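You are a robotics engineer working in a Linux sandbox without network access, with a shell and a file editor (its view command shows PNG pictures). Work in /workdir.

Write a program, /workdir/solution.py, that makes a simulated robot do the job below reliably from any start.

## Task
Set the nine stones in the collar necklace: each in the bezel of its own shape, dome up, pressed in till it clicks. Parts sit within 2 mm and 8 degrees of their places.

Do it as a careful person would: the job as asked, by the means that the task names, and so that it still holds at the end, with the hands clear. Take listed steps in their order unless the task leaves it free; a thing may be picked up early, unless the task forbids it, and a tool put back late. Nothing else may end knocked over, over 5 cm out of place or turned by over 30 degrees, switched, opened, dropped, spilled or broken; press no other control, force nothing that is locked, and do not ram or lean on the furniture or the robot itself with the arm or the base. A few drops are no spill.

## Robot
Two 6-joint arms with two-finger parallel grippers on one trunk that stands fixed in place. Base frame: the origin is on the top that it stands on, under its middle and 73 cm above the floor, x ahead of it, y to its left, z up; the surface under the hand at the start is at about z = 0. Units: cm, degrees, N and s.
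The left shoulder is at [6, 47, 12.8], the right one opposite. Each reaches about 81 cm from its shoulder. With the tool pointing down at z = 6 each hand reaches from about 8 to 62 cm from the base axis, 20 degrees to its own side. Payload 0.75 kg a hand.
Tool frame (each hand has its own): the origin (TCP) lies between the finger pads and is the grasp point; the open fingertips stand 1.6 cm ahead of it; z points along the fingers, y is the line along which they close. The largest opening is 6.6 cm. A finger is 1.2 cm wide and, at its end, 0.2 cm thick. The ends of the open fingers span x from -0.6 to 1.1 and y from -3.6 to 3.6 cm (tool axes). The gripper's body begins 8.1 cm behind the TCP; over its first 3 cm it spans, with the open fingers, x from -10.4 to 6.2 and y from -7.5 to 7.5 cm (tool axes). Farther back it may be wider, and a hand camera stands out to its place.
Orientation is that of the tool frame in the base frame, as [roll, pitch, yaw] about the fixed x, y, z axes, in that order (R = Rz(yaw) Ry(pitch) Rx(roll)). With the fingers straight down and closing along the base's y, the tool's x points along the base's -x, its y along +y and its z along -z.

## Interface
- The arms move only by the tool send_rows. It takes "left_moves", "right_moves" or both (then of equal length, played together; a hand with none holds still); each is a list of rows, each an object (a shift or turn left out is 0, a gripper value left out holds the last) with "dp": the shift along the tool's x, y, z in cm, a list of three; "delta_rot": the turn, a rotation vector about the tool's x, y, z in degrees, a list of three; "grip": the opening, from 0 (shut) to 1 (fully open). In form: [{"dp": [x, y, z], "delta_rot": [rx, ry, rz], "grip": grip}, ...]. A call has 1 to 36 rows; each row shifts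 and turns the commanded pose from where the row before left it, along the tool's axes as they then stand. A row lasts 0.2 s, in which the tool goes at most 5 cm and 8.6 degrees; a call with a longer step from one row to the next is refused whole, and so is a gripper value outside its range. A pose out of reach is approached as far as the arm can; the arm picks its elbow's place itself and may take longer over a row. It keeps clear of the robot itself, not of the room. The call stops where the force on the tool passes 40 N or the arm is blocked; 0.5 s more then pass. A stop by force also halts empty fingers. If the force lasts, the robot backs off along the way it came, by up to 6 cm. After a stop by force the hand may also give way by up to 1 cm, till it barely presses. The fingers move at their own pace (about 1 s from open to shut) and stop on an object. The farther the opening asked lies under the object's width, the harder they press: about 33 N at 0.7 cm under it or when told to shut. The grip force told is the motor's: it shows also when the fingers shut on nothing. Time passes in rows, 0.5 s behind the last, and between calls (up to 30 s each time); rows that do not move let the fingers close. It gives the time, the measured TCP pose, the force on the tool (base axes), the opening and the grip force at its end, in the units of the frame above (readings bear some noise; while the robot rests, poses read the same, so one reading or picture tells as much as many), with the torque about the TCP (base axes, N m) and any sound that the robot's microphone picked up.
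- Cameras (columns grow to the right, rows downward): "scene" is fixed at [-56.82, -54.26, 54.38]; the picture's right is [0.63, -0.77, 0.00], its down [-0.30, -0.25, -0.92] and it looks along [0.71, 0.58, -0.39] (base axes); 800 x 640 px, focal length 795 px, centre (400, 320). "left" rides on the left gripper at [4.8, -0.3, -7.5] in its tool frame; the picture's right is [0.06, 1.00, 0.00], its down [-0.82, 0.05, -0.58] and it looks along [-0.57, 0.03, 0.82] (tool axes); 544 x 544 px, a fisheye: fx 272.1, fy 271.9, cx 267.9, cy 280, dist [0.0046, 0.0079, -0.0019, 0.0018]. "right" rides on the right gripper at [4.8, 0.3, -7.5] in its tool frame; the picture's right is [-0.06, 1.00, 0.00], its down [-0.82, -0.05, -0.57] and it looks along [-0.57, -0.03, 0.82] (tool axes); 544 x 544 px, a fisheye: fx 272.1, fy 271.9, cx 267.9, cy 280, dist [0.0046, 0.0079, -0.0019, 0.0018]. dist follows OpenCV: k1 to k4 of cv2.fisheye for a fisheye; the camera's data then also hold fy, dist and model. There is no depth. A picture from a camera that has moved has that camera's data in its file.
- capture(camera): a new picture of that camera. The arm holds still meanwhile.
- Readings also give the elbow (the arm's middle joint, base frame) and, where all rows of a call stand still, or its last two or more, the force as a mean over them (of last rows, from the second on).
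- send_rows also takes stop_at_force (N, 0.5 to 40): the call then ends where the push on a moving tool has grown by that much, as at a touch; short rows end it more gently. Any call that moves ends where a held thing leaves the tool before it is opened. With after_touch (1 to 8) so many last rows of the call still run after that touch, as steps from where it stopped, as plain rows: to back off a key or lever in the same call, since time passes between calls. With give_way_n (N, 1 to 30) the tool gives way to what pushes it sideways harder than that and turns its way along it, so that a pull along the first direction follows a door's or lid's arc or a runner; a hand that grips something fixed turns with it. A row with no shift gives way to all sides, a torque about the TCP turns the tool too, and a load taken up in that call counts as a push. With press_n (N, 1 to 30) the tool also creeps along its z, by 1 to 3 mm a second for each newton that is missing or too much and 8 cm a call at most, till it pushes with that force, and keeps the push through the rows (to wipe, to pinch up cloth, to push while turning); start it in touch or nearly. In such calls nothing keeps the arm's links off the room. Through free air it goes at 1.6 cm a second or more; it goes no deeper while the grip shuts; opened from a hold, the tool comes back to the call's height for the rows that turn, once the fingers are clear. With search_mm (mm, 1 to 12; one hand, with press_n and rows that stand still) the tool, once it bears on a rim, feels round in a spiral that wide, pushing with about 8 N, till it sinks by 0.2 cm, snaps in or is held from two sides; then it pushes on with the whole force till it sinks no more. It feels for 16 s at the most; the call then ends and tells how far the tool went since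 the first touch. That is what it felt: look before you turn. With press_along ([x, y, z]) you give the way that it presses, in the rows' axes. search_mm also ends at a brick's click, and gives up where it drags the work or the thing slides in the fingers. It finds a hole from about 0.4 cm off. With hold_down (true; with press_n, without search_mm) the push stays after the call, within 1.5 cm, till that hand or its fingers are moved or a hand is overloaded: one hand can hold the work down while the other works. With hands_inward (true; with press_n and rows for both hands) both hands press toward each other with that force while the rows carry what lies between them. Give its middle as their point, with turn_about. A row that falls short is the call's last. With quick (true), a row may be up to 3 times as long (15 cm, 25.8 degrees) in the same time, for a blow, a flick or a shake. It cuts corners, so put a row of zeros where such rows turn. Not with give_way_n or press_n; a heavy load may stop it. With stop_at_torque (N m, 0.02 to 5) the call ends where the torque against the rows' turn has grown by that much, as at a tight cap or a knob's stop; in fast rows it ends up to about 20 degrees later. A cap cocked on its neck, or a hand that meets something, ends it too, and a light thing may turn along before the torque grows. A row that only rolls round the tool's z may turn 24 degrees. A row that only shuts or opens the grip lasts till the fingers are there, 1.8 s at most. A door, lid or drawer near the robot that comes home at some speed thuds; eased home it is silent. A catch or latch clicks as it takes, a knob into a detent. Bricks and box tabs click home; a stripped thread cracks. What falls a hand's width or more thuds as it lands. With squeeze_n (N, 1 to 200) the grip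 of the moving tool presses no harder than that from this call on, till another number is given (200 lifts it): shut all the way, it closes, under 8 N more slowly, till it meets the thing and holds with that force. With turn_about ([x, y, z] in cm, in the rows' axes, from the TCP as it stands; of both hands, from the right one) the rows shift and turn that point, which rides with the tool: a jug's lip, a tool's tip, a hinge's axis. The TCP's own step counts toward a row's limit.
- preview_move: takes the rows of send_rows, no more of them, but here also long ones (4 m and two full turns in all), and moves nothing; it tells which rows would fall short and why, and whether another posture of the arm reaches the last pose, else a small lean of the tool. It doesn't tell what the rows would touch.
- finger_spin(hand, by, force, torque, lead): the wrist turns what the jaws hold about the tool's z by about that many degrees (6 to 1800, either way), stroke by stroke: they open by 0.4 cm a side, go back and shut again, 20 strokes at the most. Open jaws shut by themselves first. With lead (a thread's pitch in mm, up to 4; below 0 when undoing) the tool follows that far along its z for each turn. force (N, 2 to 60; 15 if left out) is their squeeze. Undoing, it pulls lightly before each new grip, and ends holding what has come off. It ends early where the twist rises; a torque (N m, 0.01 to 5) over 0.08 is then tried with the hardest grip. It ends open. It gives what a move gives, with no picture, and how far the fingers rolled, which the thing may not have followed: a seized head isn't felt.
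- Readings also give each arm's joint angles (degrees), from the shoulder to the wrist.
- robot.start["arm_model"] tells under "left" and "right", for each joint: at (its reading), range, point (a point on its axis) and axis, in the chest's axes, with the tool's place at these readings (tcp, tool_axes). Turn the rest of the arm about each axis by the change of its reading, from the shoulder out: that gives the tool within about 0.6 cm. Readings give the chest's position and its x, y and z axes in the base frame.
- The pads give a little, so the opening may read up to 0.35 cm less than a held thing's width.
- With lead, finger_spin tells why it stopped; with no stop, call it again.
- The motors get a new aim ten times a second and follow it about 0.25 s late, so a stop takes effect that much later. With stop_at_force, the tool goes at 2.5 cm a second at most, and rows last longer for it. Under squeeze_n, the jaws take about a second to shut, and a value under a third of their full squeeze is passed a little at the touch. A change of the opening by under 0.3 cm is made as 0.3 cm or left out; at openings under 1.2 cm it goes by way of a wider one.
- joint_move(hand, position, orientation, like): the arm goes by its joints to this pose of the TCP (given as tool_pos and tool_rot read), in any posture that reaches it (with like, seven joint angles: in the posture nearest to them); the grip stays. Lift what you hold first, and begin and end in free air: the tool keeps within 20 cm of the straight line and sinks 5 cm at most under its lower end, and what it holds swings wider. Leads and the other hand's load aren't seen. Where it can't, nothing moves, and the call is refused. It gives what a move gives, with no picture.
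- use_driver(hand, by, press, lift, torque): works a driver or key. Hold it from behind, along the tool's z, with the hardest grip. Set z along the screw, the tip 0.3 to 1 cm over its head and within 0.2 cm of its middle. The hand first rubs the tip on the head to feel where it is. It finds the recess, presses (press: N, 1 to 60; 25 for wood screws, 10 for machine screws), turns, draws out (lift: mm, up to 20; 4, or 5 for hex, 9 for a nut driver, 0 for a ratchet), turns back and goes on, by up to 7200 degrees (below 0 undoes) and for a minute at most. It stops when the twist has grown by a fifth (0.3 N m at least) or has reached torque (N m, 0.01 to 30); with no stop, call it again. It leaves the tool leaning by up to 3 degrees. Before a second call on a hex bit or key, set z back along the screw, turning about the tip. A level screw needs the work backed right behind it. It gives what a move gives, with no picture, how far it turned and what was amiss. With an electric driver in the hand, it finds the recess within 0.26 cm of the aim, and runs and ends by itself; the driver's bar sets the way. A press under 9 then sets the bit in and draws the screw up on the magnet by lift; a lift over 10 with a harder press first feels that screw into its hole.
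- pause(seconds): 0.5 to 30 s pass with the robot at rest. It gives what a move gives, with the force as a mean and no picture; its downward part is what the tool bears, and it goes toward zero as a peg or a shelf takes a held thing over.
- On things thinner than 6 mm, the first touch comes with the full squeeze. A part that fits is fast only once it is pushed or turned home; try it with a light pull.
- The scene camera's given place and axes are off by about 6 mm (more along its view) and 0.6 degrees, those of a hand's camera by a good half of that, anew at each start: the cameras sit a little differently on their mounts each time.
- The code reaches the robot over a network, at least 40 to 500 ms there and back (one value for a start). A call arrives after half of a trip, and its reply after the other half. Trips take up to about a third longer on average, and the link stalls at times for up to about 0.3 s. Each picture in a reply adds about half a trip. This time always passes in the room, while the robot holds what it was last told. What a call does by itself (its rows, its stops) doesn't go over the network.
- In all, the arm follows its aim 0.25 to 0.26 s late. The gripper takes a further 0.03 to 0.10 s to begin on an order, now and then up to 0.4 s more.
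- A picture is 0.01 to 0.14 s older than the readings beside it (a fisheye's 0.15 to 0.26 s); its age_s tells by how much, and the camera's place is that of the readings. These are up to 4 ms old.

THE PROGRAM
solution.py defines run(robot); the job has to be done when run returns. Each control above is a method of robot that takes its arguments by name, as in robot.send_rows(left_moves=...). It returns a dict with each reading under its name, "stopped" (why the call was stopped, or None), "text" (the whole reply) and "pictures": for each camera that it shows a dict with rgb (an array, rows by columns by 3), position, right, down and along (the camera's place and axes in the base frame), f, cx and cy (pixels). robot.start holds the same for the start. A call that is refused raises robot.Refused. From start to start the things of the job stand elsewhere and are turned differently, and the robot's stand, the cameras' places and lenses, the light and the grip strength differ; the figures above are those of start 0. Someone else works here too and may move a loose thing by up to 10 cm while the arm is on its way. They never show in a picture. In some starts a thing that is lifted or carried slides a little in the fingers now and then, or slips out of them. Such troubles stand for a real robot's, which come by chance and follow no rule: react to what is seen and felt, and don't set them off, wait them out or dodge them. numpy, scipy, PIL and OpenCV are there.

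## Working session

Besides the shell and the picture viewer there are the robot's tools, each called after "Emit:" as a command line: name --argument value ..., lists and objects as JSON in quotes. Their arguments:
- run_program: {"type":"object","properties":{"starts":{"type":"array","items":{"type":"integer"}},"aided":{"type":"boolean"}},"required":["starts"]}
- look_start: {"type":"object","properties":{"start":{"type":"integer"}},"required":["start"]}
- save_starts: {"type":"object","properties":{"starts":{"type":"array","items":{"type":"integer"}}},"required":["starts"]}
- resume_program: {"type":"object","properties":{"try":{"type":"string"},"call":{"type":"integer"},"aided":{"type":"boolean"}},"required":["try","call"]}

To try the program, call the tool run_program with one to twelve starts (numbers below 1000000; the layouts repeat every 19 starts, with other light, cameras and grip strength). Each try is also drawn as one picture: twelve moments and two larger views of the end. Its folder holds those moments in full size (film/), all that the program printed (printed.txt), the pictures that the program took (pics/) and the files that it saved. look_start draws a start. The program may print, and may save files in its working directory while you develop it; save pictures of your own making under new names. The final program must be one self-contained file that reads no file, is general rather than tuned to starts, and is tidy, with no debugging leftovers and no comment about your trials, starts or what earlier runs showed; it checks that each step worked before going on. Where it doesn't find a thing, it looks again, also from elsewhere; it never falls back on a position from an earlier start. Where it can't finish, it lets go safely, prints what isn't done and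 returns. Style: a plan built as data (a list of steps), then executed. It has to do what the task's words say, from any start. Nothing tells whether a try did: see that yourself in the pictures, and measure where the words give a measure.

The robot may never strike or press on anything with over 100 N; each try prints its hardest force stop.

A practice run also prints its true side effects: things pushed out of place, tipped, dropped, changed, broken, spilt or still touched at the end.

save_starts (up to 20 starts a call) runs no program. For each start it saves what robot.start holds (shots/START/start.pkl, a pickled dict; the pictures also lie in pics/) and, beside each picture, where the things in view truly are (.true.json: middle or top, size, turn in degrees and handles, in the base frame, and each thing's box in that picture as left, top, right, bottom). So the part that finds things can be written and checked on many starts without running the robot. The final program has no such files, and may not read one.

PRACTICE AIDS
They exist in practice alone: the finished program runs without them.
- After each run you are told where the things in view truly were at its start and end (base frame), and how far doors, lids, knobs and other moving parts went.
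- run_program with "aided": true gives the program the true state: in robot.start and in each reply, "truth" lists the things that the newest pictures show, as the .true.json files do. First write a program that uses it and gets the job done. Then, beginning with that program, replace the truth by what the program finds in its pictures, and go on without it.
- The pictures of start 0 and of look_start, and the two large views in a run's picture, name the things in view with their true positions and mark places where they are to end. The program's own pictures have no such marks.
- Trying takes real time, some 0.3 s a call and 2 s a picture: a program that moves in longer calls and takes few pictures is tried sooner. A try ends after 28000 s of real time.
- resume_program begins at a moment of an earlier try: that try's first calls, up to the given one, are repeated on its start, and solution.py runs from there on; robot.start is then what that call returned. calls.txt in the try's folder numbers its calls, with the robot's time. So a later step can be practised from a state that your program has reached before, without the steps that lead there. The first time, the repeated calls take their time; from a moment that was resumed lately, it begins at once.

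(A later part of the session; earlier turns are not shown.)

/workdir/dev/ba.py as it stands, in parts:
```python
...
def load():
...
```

```bash
cd /workdir; cat runs/006_start0/printed.txt | cut -c1-330 | head -120
```

```text
#0 t=0 STEP find_necklace left
   #1 t=3 l move [24. 20. 27.] 180 err [-0.01  0.37  0.05 -0.2   0.   -0.1 ] dq [ -8.34 -50.18  63.5   -0.11 -14.71  -7.99] short [ 0.43  0.7  -0.68 -0.12  0.14  0.51] F [ 0.6 -1.2  1.2] w 6.6
   #2 t=3 l mount [ 5.17 -0.18 -8.04] [(np.float64(0.76), array([ 5.17, -0.18, -8.04]))]
   #2 t=3 l calib pts 631 match 0.92 pred miss [-1.27  0.84 -0.    1.31  1.98  0.02] errors [-0.03  0.03  0.05  0.85  2.06  0.17  0.34 -0.23  0.49  0.01  0.01 -0.   -0.   -0.   -0.01 -0.02  0.03 -0.  ]
#2 t=3 STEP calibrate left
   #3 t=8 l move [25.56  0.9  10.  ] 180 err [-0.14 -0.04 -0.34  0.36  0.14 -0.07] dq [ 11.56  36.21 -17.01  -0.98 -21.22  11.43] short [-0.17 -0.41  0.04  0.01 -0.02 -0.1 ] F [-2.6  6.5 -1.8] w 6.6
   #4 t=8 l mount [ 5.16 -0.18 -8.07] [(np.float64(0.72), array([ 5.15, -0.18, -8.13]))]
   #4 t=8 l calib pts 522 match 0.99 pred miss [-0.22 -0.22 -0.2   0.03 -0.   -0.07] errors [ 0.05  0.31 -1.16  0.8   2.93  0.85  0.01 -0.19 -0.06 -0.01  0.03 -0.65  0.01  0.    0.    0.    0.07 -0.01]
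   #5 t=16 l move [18.56  0.9  10.  ] 0 err [ 0.03 -0.05 -0.14  0.21 -0.56 -0.06] dq [   7.98   -5.79    8.54    0.     -3.08 -171.9 ] short [-0.24 -0.21  0.06  0.57  0.08 -0.29] F [ 0.9 -2.  -1.5] w 6.6
   #6 t=16 l mount [ 5.16 -0.18 -8.1 ] [(np.float64(0.79), array([ 5.15, -0.18, -8.12]))]
   #6 t=16 l calib pts 457 match 0.96 pred miss [-0.11  0.16 -0.13  0.42  0.45 -0.08] errors [ 0.06  0.23 -1.15  0.94  3.29  1.07  0.06 -0.26 -0.17 -0.01  0.02 -0.91 -0.02 -0.01  0.01  0.21 -0.12 -0.01]
#6 t=16 STEP find_necklace right
   #7 t=24 l move [32. 47. 20.] 180 err [-0.07 -0.06 -0.14 -1.54  0.66 -0.16] dq [-76.2  -44.94  36.13   0.25   8.6  103.8 ] short [ 1.16 -0.36  0.02 -1.52 -0.34  1.38] F [-3.4  0.4 -2.8] w 6.6
   #8 t=27 r move [ 24. -20.  27.] 180 err [ 0.14  0.   -0.39 -0.9  -0.1  -0.  ] dq [51.22  5.34  0.    0.05 -6.28 51.23] short [-0.18 -0.47 -0.24  0.59  0.11 -0.08] F [ 0.5 -0.6  0.5] w 6.6
   #9 t=27 r mount [ 4.89  0.34 -7.44] [(np.float64(1.0), array([ 4.89,  0.34, -7.44]))]
   #9 t=27 r calib pts 644 match 0.98 pred miss [ 0.47 -0.62 -0.12 -0.2  -2.53 -1.22] errors [ 0.06 -0.08 -0.09 -2.16 -0.99  0.1  -1.62 -0.42 -0.08  0.   -0.02 -0.83  0.   -0.    0.    0.   -0.04  0.  ]
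#9 t=27 STEP calibrate right
   #10 t=31 r move [ 25.56 -13.1   10.  ] 180 err [-0.04 -0.28 -0.18 -0.52  0.19 -0.41] dq [  1.72  16.98  10.71   2.81 -27.19   0.91] short [ 0.1  -0.02 -0.34  0.13 -0.19 -0.36] F [-2.3 -3.9  0.3] w 6.6
   #11 t=31 r mount [ 4.89  0.34 -7.43] [(np.float64(0.99), array([ 4.88,  0.34, -7.42]))]
   #11 t=31 r calib pts 490 match 0.88 pred miss [-0.04  0.04  0.07 -0.3   0.06 -0.12] errors [ 0.09 -0.14  0.01 -2.06 -0.82  0.7  -1.6  -0.33  0.   -0.01 -0.04 -0.31  0.01 -0.   -0.    0.05 -0.12  0.01]
   #12 t=39 r move [ 18.56 -13.1   10.  ] 0 err [ 0.09  0.11 -0.04 -0.12 -0.27 -0.01] dq [  10.15   -6.43    8.6    -0.19   -2.99 -170.28] short [-0.1  -0.27  0.27  0.32 -0.01 -0.23] F [2.2 4.4 1. ] w 6.6
   #13 t=39 r mount [ 4.89  0.34 -7.43] [(np.float64(0.96), array([ 4.89,  0.34, -7.42]))]
   #13 t=39 r calib pts 458 match 0.92 pred miss [-0.07  0.09  0.05  0.66 -0.01 -0.06] errors [ 0.1  -0.18  0.04 -1.93 -1.09  0.76 -1.65 -0.45 -0.02 -0.01 -0.04 -0.25 -0.02  0.    0.    0.32 -0.08  0.01]
#13 t=39 STEP find_stones 
    necklace [21.56 -6.1   0.    0.    0.   -1.07] loose [('t', array([ 24.94, -21.76,   0.9 ])), ('s', array([ 19.26, -23.69,   0.9 ])), ('h', array([ 30.93, -21.44,   0.9 ])), ('r', array([17.85,  7.54,  0.9 ])), ('r', array([ 22.84, -33.57,   0.9 ])), ('o', array([30.95, 13.18,  0.9 ])), ('o', array([ 14.32, -21.53,   0.9 ]))
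#13 t=39 STEP pick_up  teardrop right [ 24.94 -21.76   0.9 ] bezel -5.821 0.0
   #14 t=42 r move [ 24.94 -21.76   5.6 ] -0 err [ 0.11  0.03  0.12  0.34 -0.33 -0.1 ] dq [-16.31  -3.57  13.88   0.    -9.83 -16.26] short [ 0.09  0.25 -0.07  0.04  0.28 -0.03] F [1.9 4.2 0.1] w 6.6
   #15 t=44 r move [ 24.94 -21.76   4.  ] -0 err [ 0.02 -0.09 -0.01 -0.14  0.01  0.2 ] dq [ 0.1   1.94  1.36  0.   -2.84  0.  ] short [ 0.1   0.02 -0.05  0.05 -0.09  0.25] F [1.3 1.6 0. ] w 6.6
   #16 t=44 fit_stone teardrop match 1.00 vs guess [-0.    0.01  0.01  0.02 -0.    0.03] world [ 24.98 -21.6    0.91   0.07   0.06  78.24]
   #17 t=50 r move [ 24.88 -22.04   3.99] -102 err [ 0.11 -0.07 -0.   -0.08  0.05 -0.22] dq [ -0.63   0.33  -0.43   0.72   0.08 100.88] short [ 0.22 -0.1   0.12  0.01 -0.12 -0.  ] F [-1.3 -2.8 -0.6] w 3.61
   #18 t=52 r move [ 24.88 -22.04   2.71] -102 err [ 0.02  0.15  0.1   0.33 -0.09 -0.14] dq [ 0.23  1.36  1.14  0.   -2.6   0.  ] short [-0.04  0.1   0.1  -0.19  0.12 -0.07] F [1.1 1.4 1.2] w 3.61
   #19 t=53 r move [ 24.88 -22.04   2.71] -102 err [-0.01 -0.02 -0.13 -0.27  0.03  0.45] dq [ 0.    0.1   0.1  -0.27  0.11  0.  ] short [-0.05 -0.27  0.05  0.09 -0.02  0.33] F [ 3.2  3.1 -0.6] w 3.61
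   #20 t=55 r move [ 24.88 -22.04   1.39] -102 err [-0.07 -0.04  0.11  0.17 -0.01 -0.18] dq [-0.1   1.34  1.    0.19 -2.57  0.23] short [ 0.02  0.33 -0.2  -0.13  0.01 -0.08] F [ 0.3 -1.   0.6] w 3.61
   #21 t=57 r move [ 24.88 -22.04   1.39] -102 err [ 0.03  0.03 -0.02 -0.01  0.13 -0.18] dq [ 0.    0.33 -0.2  -0.08  0.    0.  ] short [ 0.05 -0.15  0.16 -0.07 -0.1   0.04] F [-0.8 -1.2 -0.2] w 3.61
   #22 t=58 r move [ 24.88 -22.04   1.39] -102 err [ 0.02 -0.03 -0.07 -0.17 -0.14  0.22] dq [ 0.08 -0.15  0.16 -0.14 -0.1   0.  ] short [-0.08 -0.1  -0.03  0.26  0.09  0.  ] F [ 2.5  2.6 -1.4] w 3.61
   #23 t=60 r send {} {'grip': 0.0} hand [  24.79  -22.09    1.35   -0.31   -0.07 -101.55] moved [-0.12 -0.02  0.03] F [0.4 0.  0.1] w 2.49 32.3
    held [  -0.45   -0.     -0.48   -0.     -0.   -180.  ]
#23 t=60 STEP line_up  teardrop right [ 24.98 -21.6    0.91] bezel -5.821 0.0
   #24 t=62 r move [ 24.79 -22.09   5.28] -102 err [-0.02  0.    0.02  0.03 -0.03 -0.11] dq [ 0.   -4.53 -3.07  0.    7.52  0.  ] short [-0.03  0.01  0.02  0.04 -0.08 -0.2 ] F [-0.1  0.7 -1.6] w 2.49
   #25 t=66 r move [15.29 -5.99  5.28] 179 err [-0.2  -0.35 -0.28 -0.59  0.17  0.25] dq [ 23.61  16.36 -23.44   0.     6.3  103.05] short [-0.14  0.05 -0.67  0.02  0.    0.11] F [-1.  -5.8 -1.1] w 2.49
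   #26 t=66 fit_stone teardrop match 0.89 vs guess [ 0.12 -0.02  0.14 -0.31 -2.65 -2.45] world [15.66 -6.38  4.66 -0.92 -2.5  -3.25]
   #26 t=66 r calib pts 135 match 0.90 pred miss [-0.06  0.08 -0.04  0.2   0.72  0.1 ] errors [ 0.09 -0.14 -0.13 -2.05 -1.04  0.61 -1.73 -0.48 -0.06 -0.01  0.09 -0.41 -0.01  0.02  0.    0.29 -0.06  0.01]
    held [ -0.58   0.03  -0.32   3.03  -0.3  177.59]
#26 t=66 STEP press_in  teardrop right [ 24.98 -21.6    0.91] bezel -5.821 0.0
   #27 t=68 r move [15.17 -5.98  4.04] -179 err [-0.03 -0.05  0.05 -0.29  0.1   0.03] dq [-0.96  1.23  0.16  2.11 -1.54 -3.99] short [-0.02 -0.06  0.2  -0.   -0.45  0.  ] F [-1.4 -2.7 -0.2] w 2.49
   #28 t=70 r move [15.17 -5.98  3.54] -179 err [-0.    0.02  0.04  0.42 -0.17  0.14] dq [ 0.    0.29  0.7   0.   -1.41  0.  ] short [-0.01  0.23 -0.27  0.02  0.38  0.15] F [-0.4 -0.9  0.7] w 2.49
   #29 t=72 r move [15.17 -5.98  2.84] -179 err [ 0.05  0.04  0.29  0.13 -0.06 -0.13] dq [ 0.    0.86  0.21  0.   -0.69  0.  ] short [ 0.07  0.22  0.27 -0.02 -0.41 -0.18] F [-2.8 -7.6  4.9] w 2.49
   #30 TEXT ['the right tool went since the first touch: [0.01, 0.02, -0.02]'] None
   #30 t=89 r send {'press_n': 25, 'search_mm': 3} {'dp': [0, 0, 0]} hand [  15.24   -5.9     3.12   -2.96    1.45 -178.69] moved [ 0.02  0.04 -0.01] F [-0.2  2.6 11.1] w 2.49 32.6
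   #31 t=91 r send {} {'grip': 0.4833333333333334} hand [  15.25   -5.93    3.12   -2.8     1.3  -178.69] moved [ 0.01 -0.03  0.  ] F [ 0.  -0.8  0.2] w 3.19 0.0
   #32 t=93 r move [15.25 -5.93  5.6 ] -179 err [-0.06 -0.46 -1.04 -1.13  0.22  0.37] dq [ 0.   -2.03 -2.03 -0.07  4.06  0.  ] short [ 0.04 -0.79 -0.96  0.12  0.58  0.2 ] F [-1.  -0.3 -2. ] w 3.19
    held [ -0.58   0.03  -0.32   3.03  -0.3  177.59]
#32 t=93 STEP check_seat  teardrop right [ 24.98 -21.6    0.91] bezel -5.821 0.0
   #33 t=93 r calib pts 107 match 0.98 pred miss [-0.05 -0.06  0.01  0.03  0.22  0.04] errors [ 0.1  -0.19 -0.09 -2.04 -1.04  0.76 -1.73 -0.48 -0.06 -0.02  0.11 -0.26 -0.01  0.01  0.01  0.29 -0.05  0.01]
   #33 t=93 fit_stone teardrop match 0.96 vs guess [ 0.02  0.    0.18  1.56 -0.85  2.96] world [15.8  -5.93  2.74  1.51 -1.08  1.86]
    held [ -0.58   0.03  -0.32   3.03  -0.3  177.59]
#33 t=93 STEP pick_up  oval right [ 14.32 -21.53   0.9 ] bezel -4.663 -3.216
   #34 t=96 r move [15.17 -6.42  5.6 ] -178 err [-0.07 -0.13 -0.25 -0.21  0.07  0.07] dq [ 0.   -0.87 -0.81  0.    1.59  0.  ] short [-0.03 -0.14 -0.29  0.01  0.12 -0.02] F [-1.3 -3.5 -3.1] w 3.19
   #35 t=98 r move [ 14.32 -21.53   5.6 ] -178 err [ 0.15  0.15  0.51  0.8  -0.44 -0.11] dq [ -5.72 -25.43  33.57  -2.02  -9.28  -4.85] short [ 0.07  0.84  0.24  0.12 -0.17 -0.1 ] F [-0.5  1.2  0.1] w 6.58
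   #36 t=100 r move [ 14.32 -21.53   4.  ] -178 err [ 0.03 -0.11 -0.22 -0.29  0.1   0.04] dq [ 0.11  2.75  1.79  0.07 -3.63  0.  ] short [ 0.16 -0.32 -0.16 -0.05  0.18  0.27] F [ 0.4  1.2 -0.8] w 6.58
   #37 t=100 fit_stone oval match 0.85 vs guess [ 0.01 -0.   -0.01  0.    0.01 -0.04] world [  14.45  -21.46    0.89    0.03   -0.01 -162.88]
   #38 t=103 r move [ 14.45 -21.46   3.78] -163 err [ 0.11  0.24  0.16  0.06 -0.25  0.13] dq [  0.     0.32  -0.37   0.    -0.16 -15.45] short [-0.09 -0.14  0.55  0.18 -0.24 -0.07] F [ 0.4 -0.1  0.3] w 2.77
   #39 t=105 r move [ 14.45 -21.46   2.69] -163 err [ 0.09 -0.12  0.01 -0.06 -0.13  0.11] dq [-0.08  1.27  1.51  0.17 -2.63  0.  ] short [ 0.21  0.13 -0.14  0.09  0.    0.32] F [-1.2 -0.7 -1.2] w 2.77
   #40 t=107 r move [ 14.45 -21.46   2.69] -163 err [ 0.04  0.03 -0.02 -0.17 -0.07 -0.09] dq [ 0.1   0.13 -0.13  0.27  0.    0.  ] short [-0.09 -0.19  0.18  0.24 -0.12 -0.38] F [-0.1 -1.7  0.5] w 2.77
   #41 t=109 r move [ 14.45 -21.46   1.37] -163 err [ 0.02  0.1   0.02  0.19 -0.11  0.19] dq [ 0.    1.66  1.21  0.08 -3.    0.  ] short [-0.01  0.    0.04 -0.06  0.18  0.36] F [1.4 2.8 0.1] w 2.77
   #42 t=110 r move [ 14.45 -21.46   1.37] -163 err [ 0.08  0.03 -0.01  0.04 -0.26 -0.01] dq [ 0.    0.    0.   -0.08  0.26  0.24] short [ 0.02 -0.02 -0.05  0.19  0.24 -0.11] F [ 1.4  3.9 -0.2] w 2.77
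   #43 t=112 r move [ 14.45 -21.46   1.37] -163 err [-0.12 -0.12 -0.01 -0.37  0.34 -0.01] dq [0.   0.   0.   0.23 0.14 0.  ] short [ 0.04 -0.02  0.03 -0.3  -0.47  0.38] F [ 0.9  0.3 -0.9] w 2.77
   #44 t=113 r move [ 14.45 -21.46   1.37] -163 err [ 0.04  0.04 -0.03  0.19 -0.11  0.19] dq [ 0.    0.    0.   -0.22 -0.42  0.  ] short [ 0.02  0.05 -0.12  0.04  0.34  0.05] F [1.4 2.3 0.3] w 2.77
   #45 t=115 r move [ 14.45 -21.46   1.37] -163 err [-0.01 -0.04 -0.01 -0.06  0.02  0.09] dq [ 0.    0.   -0.08  0.08  0.29  0.  ] short [-0.02  0.   -0.04  0.04 -0.04 -0.1 ] F [-0.8  0.  -1. ] w 2.77
   #46 t=116 r move [ 14.45 -21.46   1.37] -163 err [-0.   -0.02 -0.   -0.02 -0.07 -0.01] dq [ 0.    0.    0.    0.   -0.12  0.  ] short [-0.05  0.02  0.01  0.1  -0.07 -0.21] F [-0.8 -0.7 -0.5] w 2.77
   #47 t=117 r send {} {'grip': 0.0} hand [  14.46  -21.47    1.37    0.1    -0.04 -162.89] moved [0.01 0.01 0.  ] F [-0.2  0.1  0.2] w 1.63 32.8
    held [ 0.    0.   -0.48  0.    0.    0.  ]
#47 t=117 STEP line_up  oval right [ 14.45 -21.46   0.89] bezel -4.663 -3.216
   #48 t=120 r move [ 14.46 -21.47   5.28] -163 err [-0.08 -0.06  0.18  0.06  0.08 -0.06] dq [ 0.   -5.1  -3.41  0.    8.53  0.  ] short [-0.05  0.38 -0.02 -0.1  -0.32 -0.07] F [-0.4  0.3 -1.2] w 1.63
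   #49 t=126 r move [16.84 -9.23  5.28] -1 err [-0.02 -0.22 -0.43 -0.44  0.42  0.47] dq [   4.32   20.98  -27.12   -0.53    6.59 -157.31] short [ 0.22 -0.35 -0.39 -0.29  0.19  0.82] F [-0.7 -3.4 -1.3] w 1.63
   #50 t=126 fit_stone oval match 0.69 vs guess [-0.    0.01  0.01  0.24  0.88  0.01] world [16.82 -9.45  4.38 -0.2   1.3  -0.59]
   #50 t=126 r calib pts 391 match 0.83 pred miss [ 0.06 -0.05  0.   -0.12  0.21 -0.06] errors [ 0.09 -0.14 -0.07 -1.98 -1.04  0.68 -1.68 -0.48 -0.01 -0.03  0.08 -0.33  0.02  0.02  0.02  0.3  -0.16  0.01]
    held [ 0.02 -0.   -0.45  0.15  0.94 -0.03]
#50 t=126 STEP press_in  oval right [ 14.45 -21.46   0.89] bezel -4.663 -3.216
   #51 t=129 r move [16.81 -9.23  4.15] -1 err [-0.01  0.05 -0.07  0.06 -0.04  0.06] dq [ 0.91  0.53  0.75 -1.52 -2.    2.06] short [-0.05 -0.1  -0.02  0.03  0.18 -0.  ] F [0.9 2.3 1.2] w 1.63
   #52 t=130 r move [16.81 -9.23  3.65] -1 err [ 0.01 -0.14  0.04 -0.24 -0.22  0.08] dq [ 0.    0.36  0.38 -0.1  -0.67  0.  ] short [-0.03  0.14 -0.14  0.21 -0.17 -0.18] F [-0.8 -2.6  0. ] w 1.63
   #53 t=132 r move [16.81 -9.23  3.65] -1 err [ 0.03  0.2  -0.05  0.16 -0.13 -0.01] dq [ 0.    0.14 -0.14  0.13 -0.17  0.  ] short [ 0.01 -0.27  0.29 -0.1   0.16  0.02] F [0.9 2.4 0.6] w 1.63
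   #54 t=134 r move [16.81 -9.23  3.65] -1 err [-0.01 -0.08 -0.2  -0.34 -0.12 -0.01] dq [ 0.   -0.27  0.29 -0.09  0.16  0.  ] short [-0.01 -0.24 -0.08  0.07  0.03 -0.08] F [ 2.3  4.1 -1.2] w 1.63
   #55 t=135 r move [16.81 -9.23  3.65] -1 err [-0.11  0.    0.    0.16  0.07  0.09] dq [-0.12 -0.33  0.    0.31  0.   -0.28] short [-0.12  0.05 -0.11 -0.06  0.16  0.  ] F [ 2.   6.6 -1.5] w 1.63
   #56 t=137 r move [16.81 -9.23  3.65] -1 err [-0.05 -0.12  0.02 -0.24  0.08 -0.02] dq [-0.11  0.13 -0.19 -0.1   0.19  0.  ] short [-0.03  0.07 -0.07  0.03 -0.26 -0.09] F [-1.1 -2.2 -1.2] w 1.63
   #57 t=138 r move [16.81 -9.23  3.65] -1 err [ 0.03  0.02  0.05  0.26 -0.03 -0.01] dq [ 0.    0.    0.   -0.04 -0.35  0.  ] short [ 0.08  0.07 -0.05 -0.09  0.15  0.1 ] F [-0.2  1.2 -0.6] w 1.63
   #58 t=140 r move [16.81 -9.23  2.95] -1 err [-0.02 -0.04  0.26  0.26  0.08  0.01] dq [ 0.    0.8   0.41  0.06 -0.95  0.  ] short [ 0.02  0.46 -0.13 -0.05 -0.1   0.09] F [-1.2 -3.3  2.9] w 1.63
   #59 TEXT ['the right tool went since the first touch: [0.01, 0.03, -0.09]'] None
   #59 t=158 r send {'press_n': 25, 'search_mm': 3} {'dp': [0, 0, 0]} hand [16.8  -9.19  3.11  0.83 -1.04 -1.91] moved [-0.    0.08 -0.1 ] F [-1.6 -2.3 11.5] w 1.65 32.4
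   #60 t=160 r send {} {'grip': 0.356060606060606} hand [16.84 -9.23  3.13  0.72 -1.14 -1.81] moved [ 0.04 -0.03  0.01] F [ 1.3 -1.3  0.7] w 2.33 0.0
   #61 t=162 r move [16.84 -9.23  5.6 ] -2 err [-0.15 -0.27 -1.04 -1.32  0.47  0.4 ] dq [ 0.   -2.22 -2.03  0.07  4.24  0.  ] short [-0.06 -1.26 -0.33 -0.05  0.2   0.48] F [ 0.6  2.  -2.3] w 2.33
    held [ 0.02 -0.   -0.45  0.15  0.94 -0.03]
#61 t=162 STEP check_seat  oval right [ 14.45 -21.46   0.89] bezel -4.663 -3.216
   #62 t=162 r calib pts 368 match 0.81 pred miss [ 0.   -0.04  0.01 -0.03  0.08  0.05] errors [ 0.09 -0.13 -0.06 -1.97 -1.06  0.67 -1.67 -0.49  0.02 -0.03  0.08 -0.33  0.02  0.03  0.02  0.31 -0.17  0.01]
   #62 t=162 fit_stone oval match 0.89 vs guess [-0.03  0.02  0.17  1.19  2.2   1.26] world [16.8  -9.17  2.75  1.24  2.11  0.15]
    held [ 0.02 -0.   -0.45  0.15  0.94 -0.03]
#62 t=162 STEP pick_up  square right [ 19.26 -23.69   0.9 ] bezel -2.756 -5.754
Traceback (most recent call last):
  File "solution.py", line 1075, in run
    try: _run(r)
         ~~~~^^^
  File "solution.py", line 1008, in run
    step(*arguments)
    ~~~~^^^^^^^^^^^^
  File "solution.py", line 1037, in g
    r=f(*a,**k)
  File "solution.py", line 948, in pick_up
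    hand = min(headings, key=lambda hand: round(self.hand_cost(arm, hand, 0, stone)))
  File "solution.py", line 948, in <lambda>
    hand = min(headings, key=lambda hand: round(self.hand_cost(arm, hand, 0, stone)))
                                          ~~~~~^^^^^^^^^^^^^^^^^^^^^^^^^^^^^^^^^^^^^
OverflowError: cannot convert float infinity to integer
wall 328 in pictures 114 n 12 in moves 209 clock 161.5
```

View /workdir/start0/pics/000_scene.png

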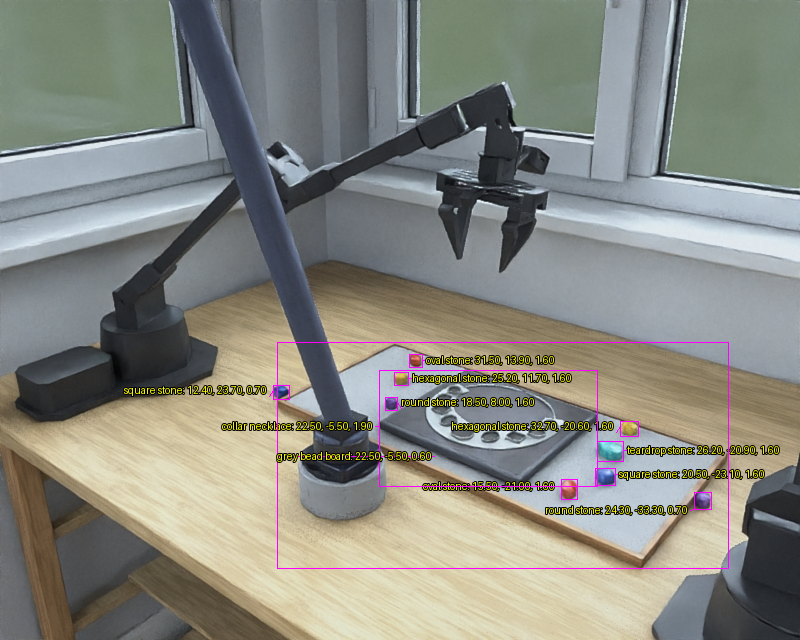

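```bash
cd /workdir; ls runs/006_start0 runs/006_start0/pics; cat mont.py; python3 -c "
import json,glob
for s in range(19):
    T=json.load(open(f'shots/{s}/pics/000_scene.true.json')) if False else None
import os
print(os.listdir('shots/0'), os.listdir('shots/0/pics'))
"
```

```text
runs/006_start0:
calls.txt
film
film.png
log.pkl
pics
printed.txt
solution.py

runs/006_start0/pics:
000_left.json
000_left.png
000_right.json
000_right.png
000_scene.json
000_scene.png
002_left.json
002_left.png
005_left.json
005_left.png
008_left.json
008_left.png
012_right.json
012_right.png
015_right.json
015_right.png
018_right.json
018_right.png
022_right.json
022_right.png
035_right.json
035_right.png
044_right.json
044_right.png
049_right.json
049_right.png
066_right.json
066_right.png
080_right.json
080_right.png
import cv2, numpy as np, sys
def mont(files, cols, scale=1.0, out='v/m.png'):
    ims=[cv2.resize(cv2.imread(f),None,fx=scale,fy=scale,interpolation=cv2.INTER_AREA if scale<1 else cv2.INTER_CUBIC) for f in files]
    while len(ims)%cols: ims.append(np.zeros_like(ims[0]))
    cv2.imwrite(out,np.vstack([np.hstack(ims[i:i+cols]) for i in range(0,len(ims),cols)]))
if __name__=='__main__':
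    mont(sys.argv[4:],int(sys.argv[2]),float(sys.argv[3]),sys.argv[1])
['start.pkl', 'pics'] ['000_scene.png', '000_left.json', '000_left.png', '000_scene.json', '000_scene.true.json', '000_right.true.json', '000_right.png', '000_left.true.json', '000_right.json']
```

```bash
cd /workdir; python3 -c "
import json,glob
for s in range(19):
    T=json.load(open(f'shots/{s}/pics/000_scene.true.json'))
    if isinstance(T,dict): T=T.get('things',T)
    out=[]
    for t in T:
        c=t.get('centre') or t.get('middle') or t.get('top')
        out.append('%s(%.0f,%.0f,%.1f|%.0f)'%(t['name'][:2],*c,t.get('yaw',0)))
    print(s,' '.join(sorted(out)))
print(T[0])
"; sed -n 1,200p runs/006_start0/calls.txt | head -20
```

```text
0 co(22,-6,1.9|-90) gr(22,-6,0.6|-90) he(25,12,1.6|-117) he(33,-21,1.6|161) ov(16,-21,1.6|-70) ov(32,14,1.6|145) ro(18,8,1.6|160) ro(24,-33,0.7|-64) sq(12,24,0.7|160) sq(20,-23,1.6|143) te(26,-21,1.6|-12)
1 co(22,-6,1.9|-90) gr(22,-6,0.6|-90) he(23,-19,1.6|16) he(33,12,1.6|-4) ov(18,-20,1.6|-17) ov(25,11,1.6|148) ro(17,9,1.6|-34) ro(19,-30,1.6|80) sq(18,26,0.7|-137) sq(27,-27,1.6|-30) te(33,-22,1.6|-73)
2 co(22,4,1.9|-90) gr(22,4,0.6|-90) he(21,-12,1.6|24) he(26,26,1.6|-80) ov(17,-14,1.6|174) ov(31,25,1.6|-63) ro(15,-18,1.6|-90) ro(26,22,1.6|176) sq(19,34,0.7|47) sq(32,-13,1.6|-113) te(22,-17,1.6|-55)
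3 he(28,9,1.6|-116) he(31,-27,1.6|-40) ov(15,-22,1.6|-87) ov(33,9,1.6|138) ro(15,-28,1.6|-90) ro(31,-20,1.6|127) sq(12,27,0.7|-109) sq(20,-21,1.6|-76) te(27,-20,1.6|10)
4 co(22,4,1.9|-90) gr(22,4,0.6|-90) he(27,-17,1.6|66) he(29,26,1.6|-179) ov(23,24,1.6|163) ov(31,-11,1.6|163) ro(15,-18,1.6|-90) ro(15,20,1.6|28) sq(34,-17,1.6|-127) sq(4,26,0.7|134) te(24,-10,1.6|-21)
5 he(20,-20,1.6|-143) he(25,12,1.6|36) ov(16,-21,1.6|-70) ov(20,12,1.6|-29) ro(15,-28,1.6|-90) ro(34,13,1.6|-114) sq(16,26,0.7|-73) sq(33,-22,1.6|-118) te(22,-27,1.6|-55)
6 co(22,4,1.9|-90) gr(22,4,0.6|-90) he(15,21,1.6|24) he(27,-17,1.6|-149) ov(29,-10,1.6|-177) ov(33,23,1.6|33) ro(14,-15,1.6|-166) ro(23,19,1.6|12) sq(16,30,1.6|-1) sq(22,-10,1.6|-114) te(22,-17,1.6|-55)
7 co(22,-0,1.9|-90) gr(22,-0,0.6|-90) he(21,20,1.6|172) he(28,-20,1.6|-93) ov(14,-19,1.6|-4) ov(32,14,1.6|-135) ro(15,-22,1.6|-90) ro(28,17,1.6|-85) sq(16,30,0.7|-8) sq(34,-14,1.6|-45) te(18,-17,1.6|2)
8 co(22,10,1.9|-90) gr(22,10,0.6|-90) he(27,24,1.6|174) he(28,-5,1.6|-23) ov(17,-4,1.6|-178) ov(21,31,1.6|38) ro(15,-12,1.6|-90) ro(32,24,1.6|13) sq(13,34,1.6|-137) sq(28,-10,1.6|-65) te(22,-12,1.6|-55)
9 he(25,12,1.6|-178) he(30,-21,1.6|-54) ov(14,-20,1.6|67) ov(21,16,1.6|105) ro(15,-28,1.6|-90) ro(30,15,1.6|-4) sq(12,19,1.6|-145) sq(21,-20,1.6|-159) te(20,-24,1.6|41)
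10 co(22,-0,1.9|-90) gr(22,-0,0.6|-90) he(26,21,1.6|-80) he(32,-22,1.6|106) ov(15,-21,1.6|99) ov(16,18,1.6|41) ro(19,-23,1.6|120) ro(31,20,1.6|-150) sq(22,-16,1.6|16) sq(8,27,0.7|-176) te(24,-22,1.6|-141)
11 co(22,4,1.9|-90) gr(22,4,0.6|-90) he(26,26,1.6|-80) he(33,-11,1.6|149) ov(14,-13,1.6|170) ov(16,24,1.6|-77) ro(15,-18,1.6|-90) ro(21,22,1.6|22) sq(20,27,1.6|109) sq(29,-13,1.6|-106) te(22,-14,1.6|-76)
12 he(14,-20,1.6|97) he(34,14,1.6|67) ov(17,14,1.6|135) ov(19,-20,1.6|50) ro(18,-28,1.6|-45) ro(26,14,1.6|-133) sq(10,25,0.7|42) sq(33,-26,1.6|179) te(22,-27,1.6|-55)
13 he(21,14,1.6|-37) he(29,-23,1.6|30) ov(20,-19,1.6|41) ov(30,14,1.6|-50) ro(15,-28,1.6|-90) ro(26,8,1.6|-40) sq(14,25,0.7|-124) sq(34,-20,1.6|176) te(20,-27,1.6|-163)
14 co(22,-6,1.9|-90) gr(22,-6,0.6|-90) he(15,11,1.6|-149) he(16,-22,1.6|-137) ov(21,10,1.6|155) ov(24,-25,1.6|-97) ro(15,-28,1.6|-90) ro(34,16,1.6|-63) sq(12,20,1.6|-45) sq(23,-19,1.6|152) te(32,-22,1.6|139)
15 co(22,-6,1.9|-90) gr(22,-6,0.6|-90) he(16,12,1.6|-17) he(27,-26,1.6|171) ov(32,-24,1.6|94) ov(33,12,1.6|75) ro(30,-31,1.6|98) ro(31,16,1.6|-147) sq(22,-22,1.6|-173) sq(6,15,0.7|52) te(19,-27,1.6|175)
16 co(22,4,1.9|-90) gr(22,4,0.6|-90) he(22,26,1.6|-172) he(26,-11,1.6|-50) ov(16,-11,1.6|-70) ov(31,25,1.6|-17) ro(27,22,1.6|176) ro(29,-20,1.6|-162) sq(12,26,1.6|176) sq(32,-13,1.6|60) te(22,-17,1.6|-55)
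17 co(22,10,1.9|-90) gr(22,10,0.6|-90) he(25,-5,1.6|-10) he(28,30,1.6|110) ov(15,27,1.6|-50) ov(20,-7,1.6|177) ro(15,-12,1.6|-90) ro(28,23,1.6|-116) sq(16,-5,1.6|-110) sq(17,34,1.6|170) te(30,-9,1.6|-149)
18 co(22,4,1.9|-90) gr(22,4,0.6|-90) he(16,22,1.6|-17) he(30,-11,1.6|20) ov(20,-10,1.6|-155) ov(22,18,1.6|-164) ro(14,-9,1.6|156) ro(28,25,1.6|-125) sq(20,25,1.6|-41) sq(25,-12,1.6|-169) te(27,-16,1.6|-63)
{'name': 'teardrop stone', 'centre': [26.6, -16.5, 1.6], 'size': [2.6, 3.3, 1.4], 'yaw': -63.0, 'tilt': 0, 'foot_top_z': [0.9, 2.3], 'box': [567, 490, 594, 517]}
1 3.1 s send_rows
2 3.3 s capture
3 7.6 s send_rows
4 7.8 s capture
5 15.7 s send_rows
6 15.9 s capture
7 23.6 s send_rows
8 27.2 s send_rows
9 27.4 s capture
10 31.1 s send_rows
11 31.3 s capture
12 39.0 s send_rows
13 39.2 s capture
14 42.4 s send_rows
15 44.3 s send_rows
16 44.5 s capture
17 49.9 s send_rows
18 51.8 s send_rows
19 53.4 s send_rows
20 55.3 s send_rows
```

```bash
cd /workdir; python3 mont.py v/m.png 2 1 runs/006_start0/pics/035_right.png runs/006_start0/pics/044_right.png runs/006_start0/pics/066_right.png runs/006_start0/pics/080_right.png
```

```text
(no output)
```

View /workdir/v/m.png

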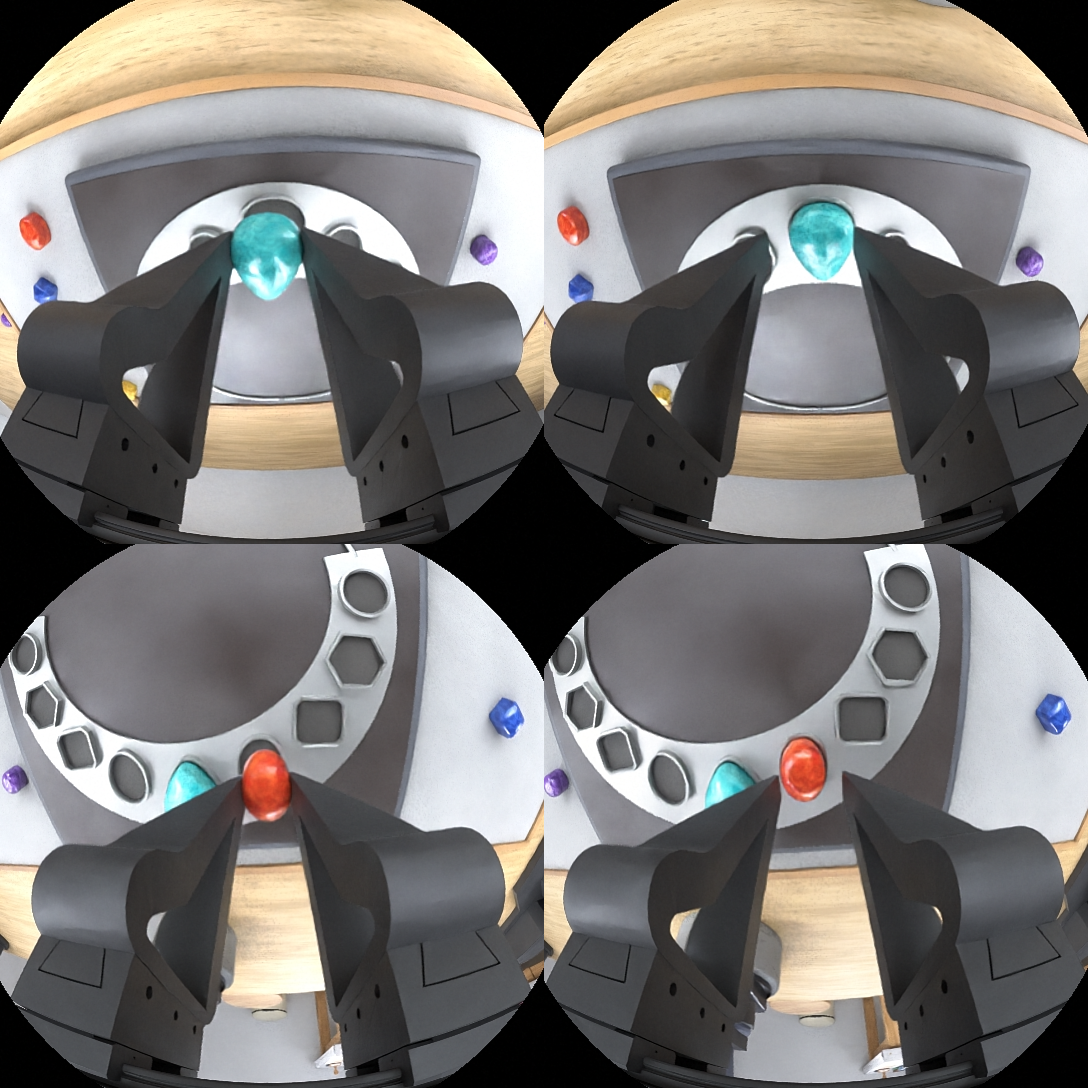

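```bash
cd /workdir; df -h . | tail -1; du -sh runs; cat dev/x4.py; python3 - <<'E'
import pickle,numpy as np
s=pickle.load(open('shots/0/start.pkl','rb'))
m=s['arm_model']['right']; print(m['range']); print(m['at'])
L=pickle.load(open('runs/006_start0/log.pkl','rb'))
e=L['log'][25]; print(e['name'],e['out'].keys()); print({k:v for k,v in e['out']['pictures']['right'].items() if k!='rgb'})
print(L['log'][24]['out']['text'])
E
```

```text
/dev/vda        252G  1.7G   80G   3% /
189M	runs
def run(robot):
    a=restore(robot); h0=a.hand   # h0: stone resting in the bezel
    a.move(raised(h0,1.0))
    for r in (0.0,0.1,0.16,0.24):
        for ang in ((0,90,180,270,45,225) if r else (0,0)):
            off=pose((r*np.cos(np.radians(ang)),r*np.sin(np.radians(ang)),0))
            a.friction=FRICTION*[1,1,1,.3,.5,1]
            a.move(off@raised(h0,0.9))
            a.move(off@raised(h0,0.45)); d1=a.hand[:3,3]-h0[:3,3]
            a.move(off@raised(h0,-0.15),touching=True); d2=a.hand[:3,3]-h0[:3,3]
            print(r,ang,'above',d1,'after',d2,'F',a.reply['right_wrist_force'],'IN' if d2[2]<0.13 else '')
            a.move(raised(a.hand,0.8),touching=True)
    o=robot.capture(camera='right')
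    print([t for t in o['truth'] if 'oval' in t['name']][-1])
[[-175.0, 175.0], [-104.0, 70.0], [0.0, 0.0], [2.0, 178.0], [-175.0, 175.0], [-105.0, 126.0], [-175.0, 175.0]]
[4.6, -10.64, 0.0, 85.01, -0.03, 106.73, 4.57]
capture dict_keys(['stopped', 'text', 'taken', 'truth', 'pictures'])
{'position': array([11.87, -5.69, 14.21]), 'right': array([ 0.0727,  0.9972, -0.0189]), 'down': array([ 0.8385, -0.0509,  0.5425]), 'along': array([ 0.5399, -0.0553, -0.8399]), 'f': 272.1, 'cx': 267.9, 'cy': 280.0, 'fy': 271.9, 'dist': array([ 0.0046,  0.0079, -0.0019,  0.0018]), 'model': 'fisheye', 'age_s': 0.232}
clock: 66.0
left_tool_pos: [32.14, 47.83, 21.35]
left_tool_rot: [-179.8, 1.9, 179.9]
left_wrist_force: [-0.8, -0.5, -0.8]
left_ft_torque: [0.0, 0.01, -0.05]
left_width: 6.6
left_gripper_force: 0.1
left_joint angles: [-2.0, -19.6, 0.0, 113.0, 0.2, 84.8, -2.2]
left_elbow: [1.49, 46.79, 43.1]
right_tool_pos: [16.41, -6.15, 6.52]
right_tool_rot: [-179.0, -2.3, 179.3]
right_wrist_force: [-1.0, -5.8, -1.1]
right_ft_torque: [0.06, 0.0, -0.01]
right_width: 2.49
right_gripper_force: 33.0
right_joint angles: [74.7, 19.3, 0.0, 95.7, 2.2, 66.6, 74.5]
right_elbow: [10.1, -32.0, 39.19]
right joints allow a turn about the tool's z of: [100.0, -250.0]
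chest position: [-0.01, -0.01, 12.81]
chest axes: [[1.0, 0.0, 0.0], [0.0, 1.0, 0.0], [0.0, 0.0, 1.0]]
```

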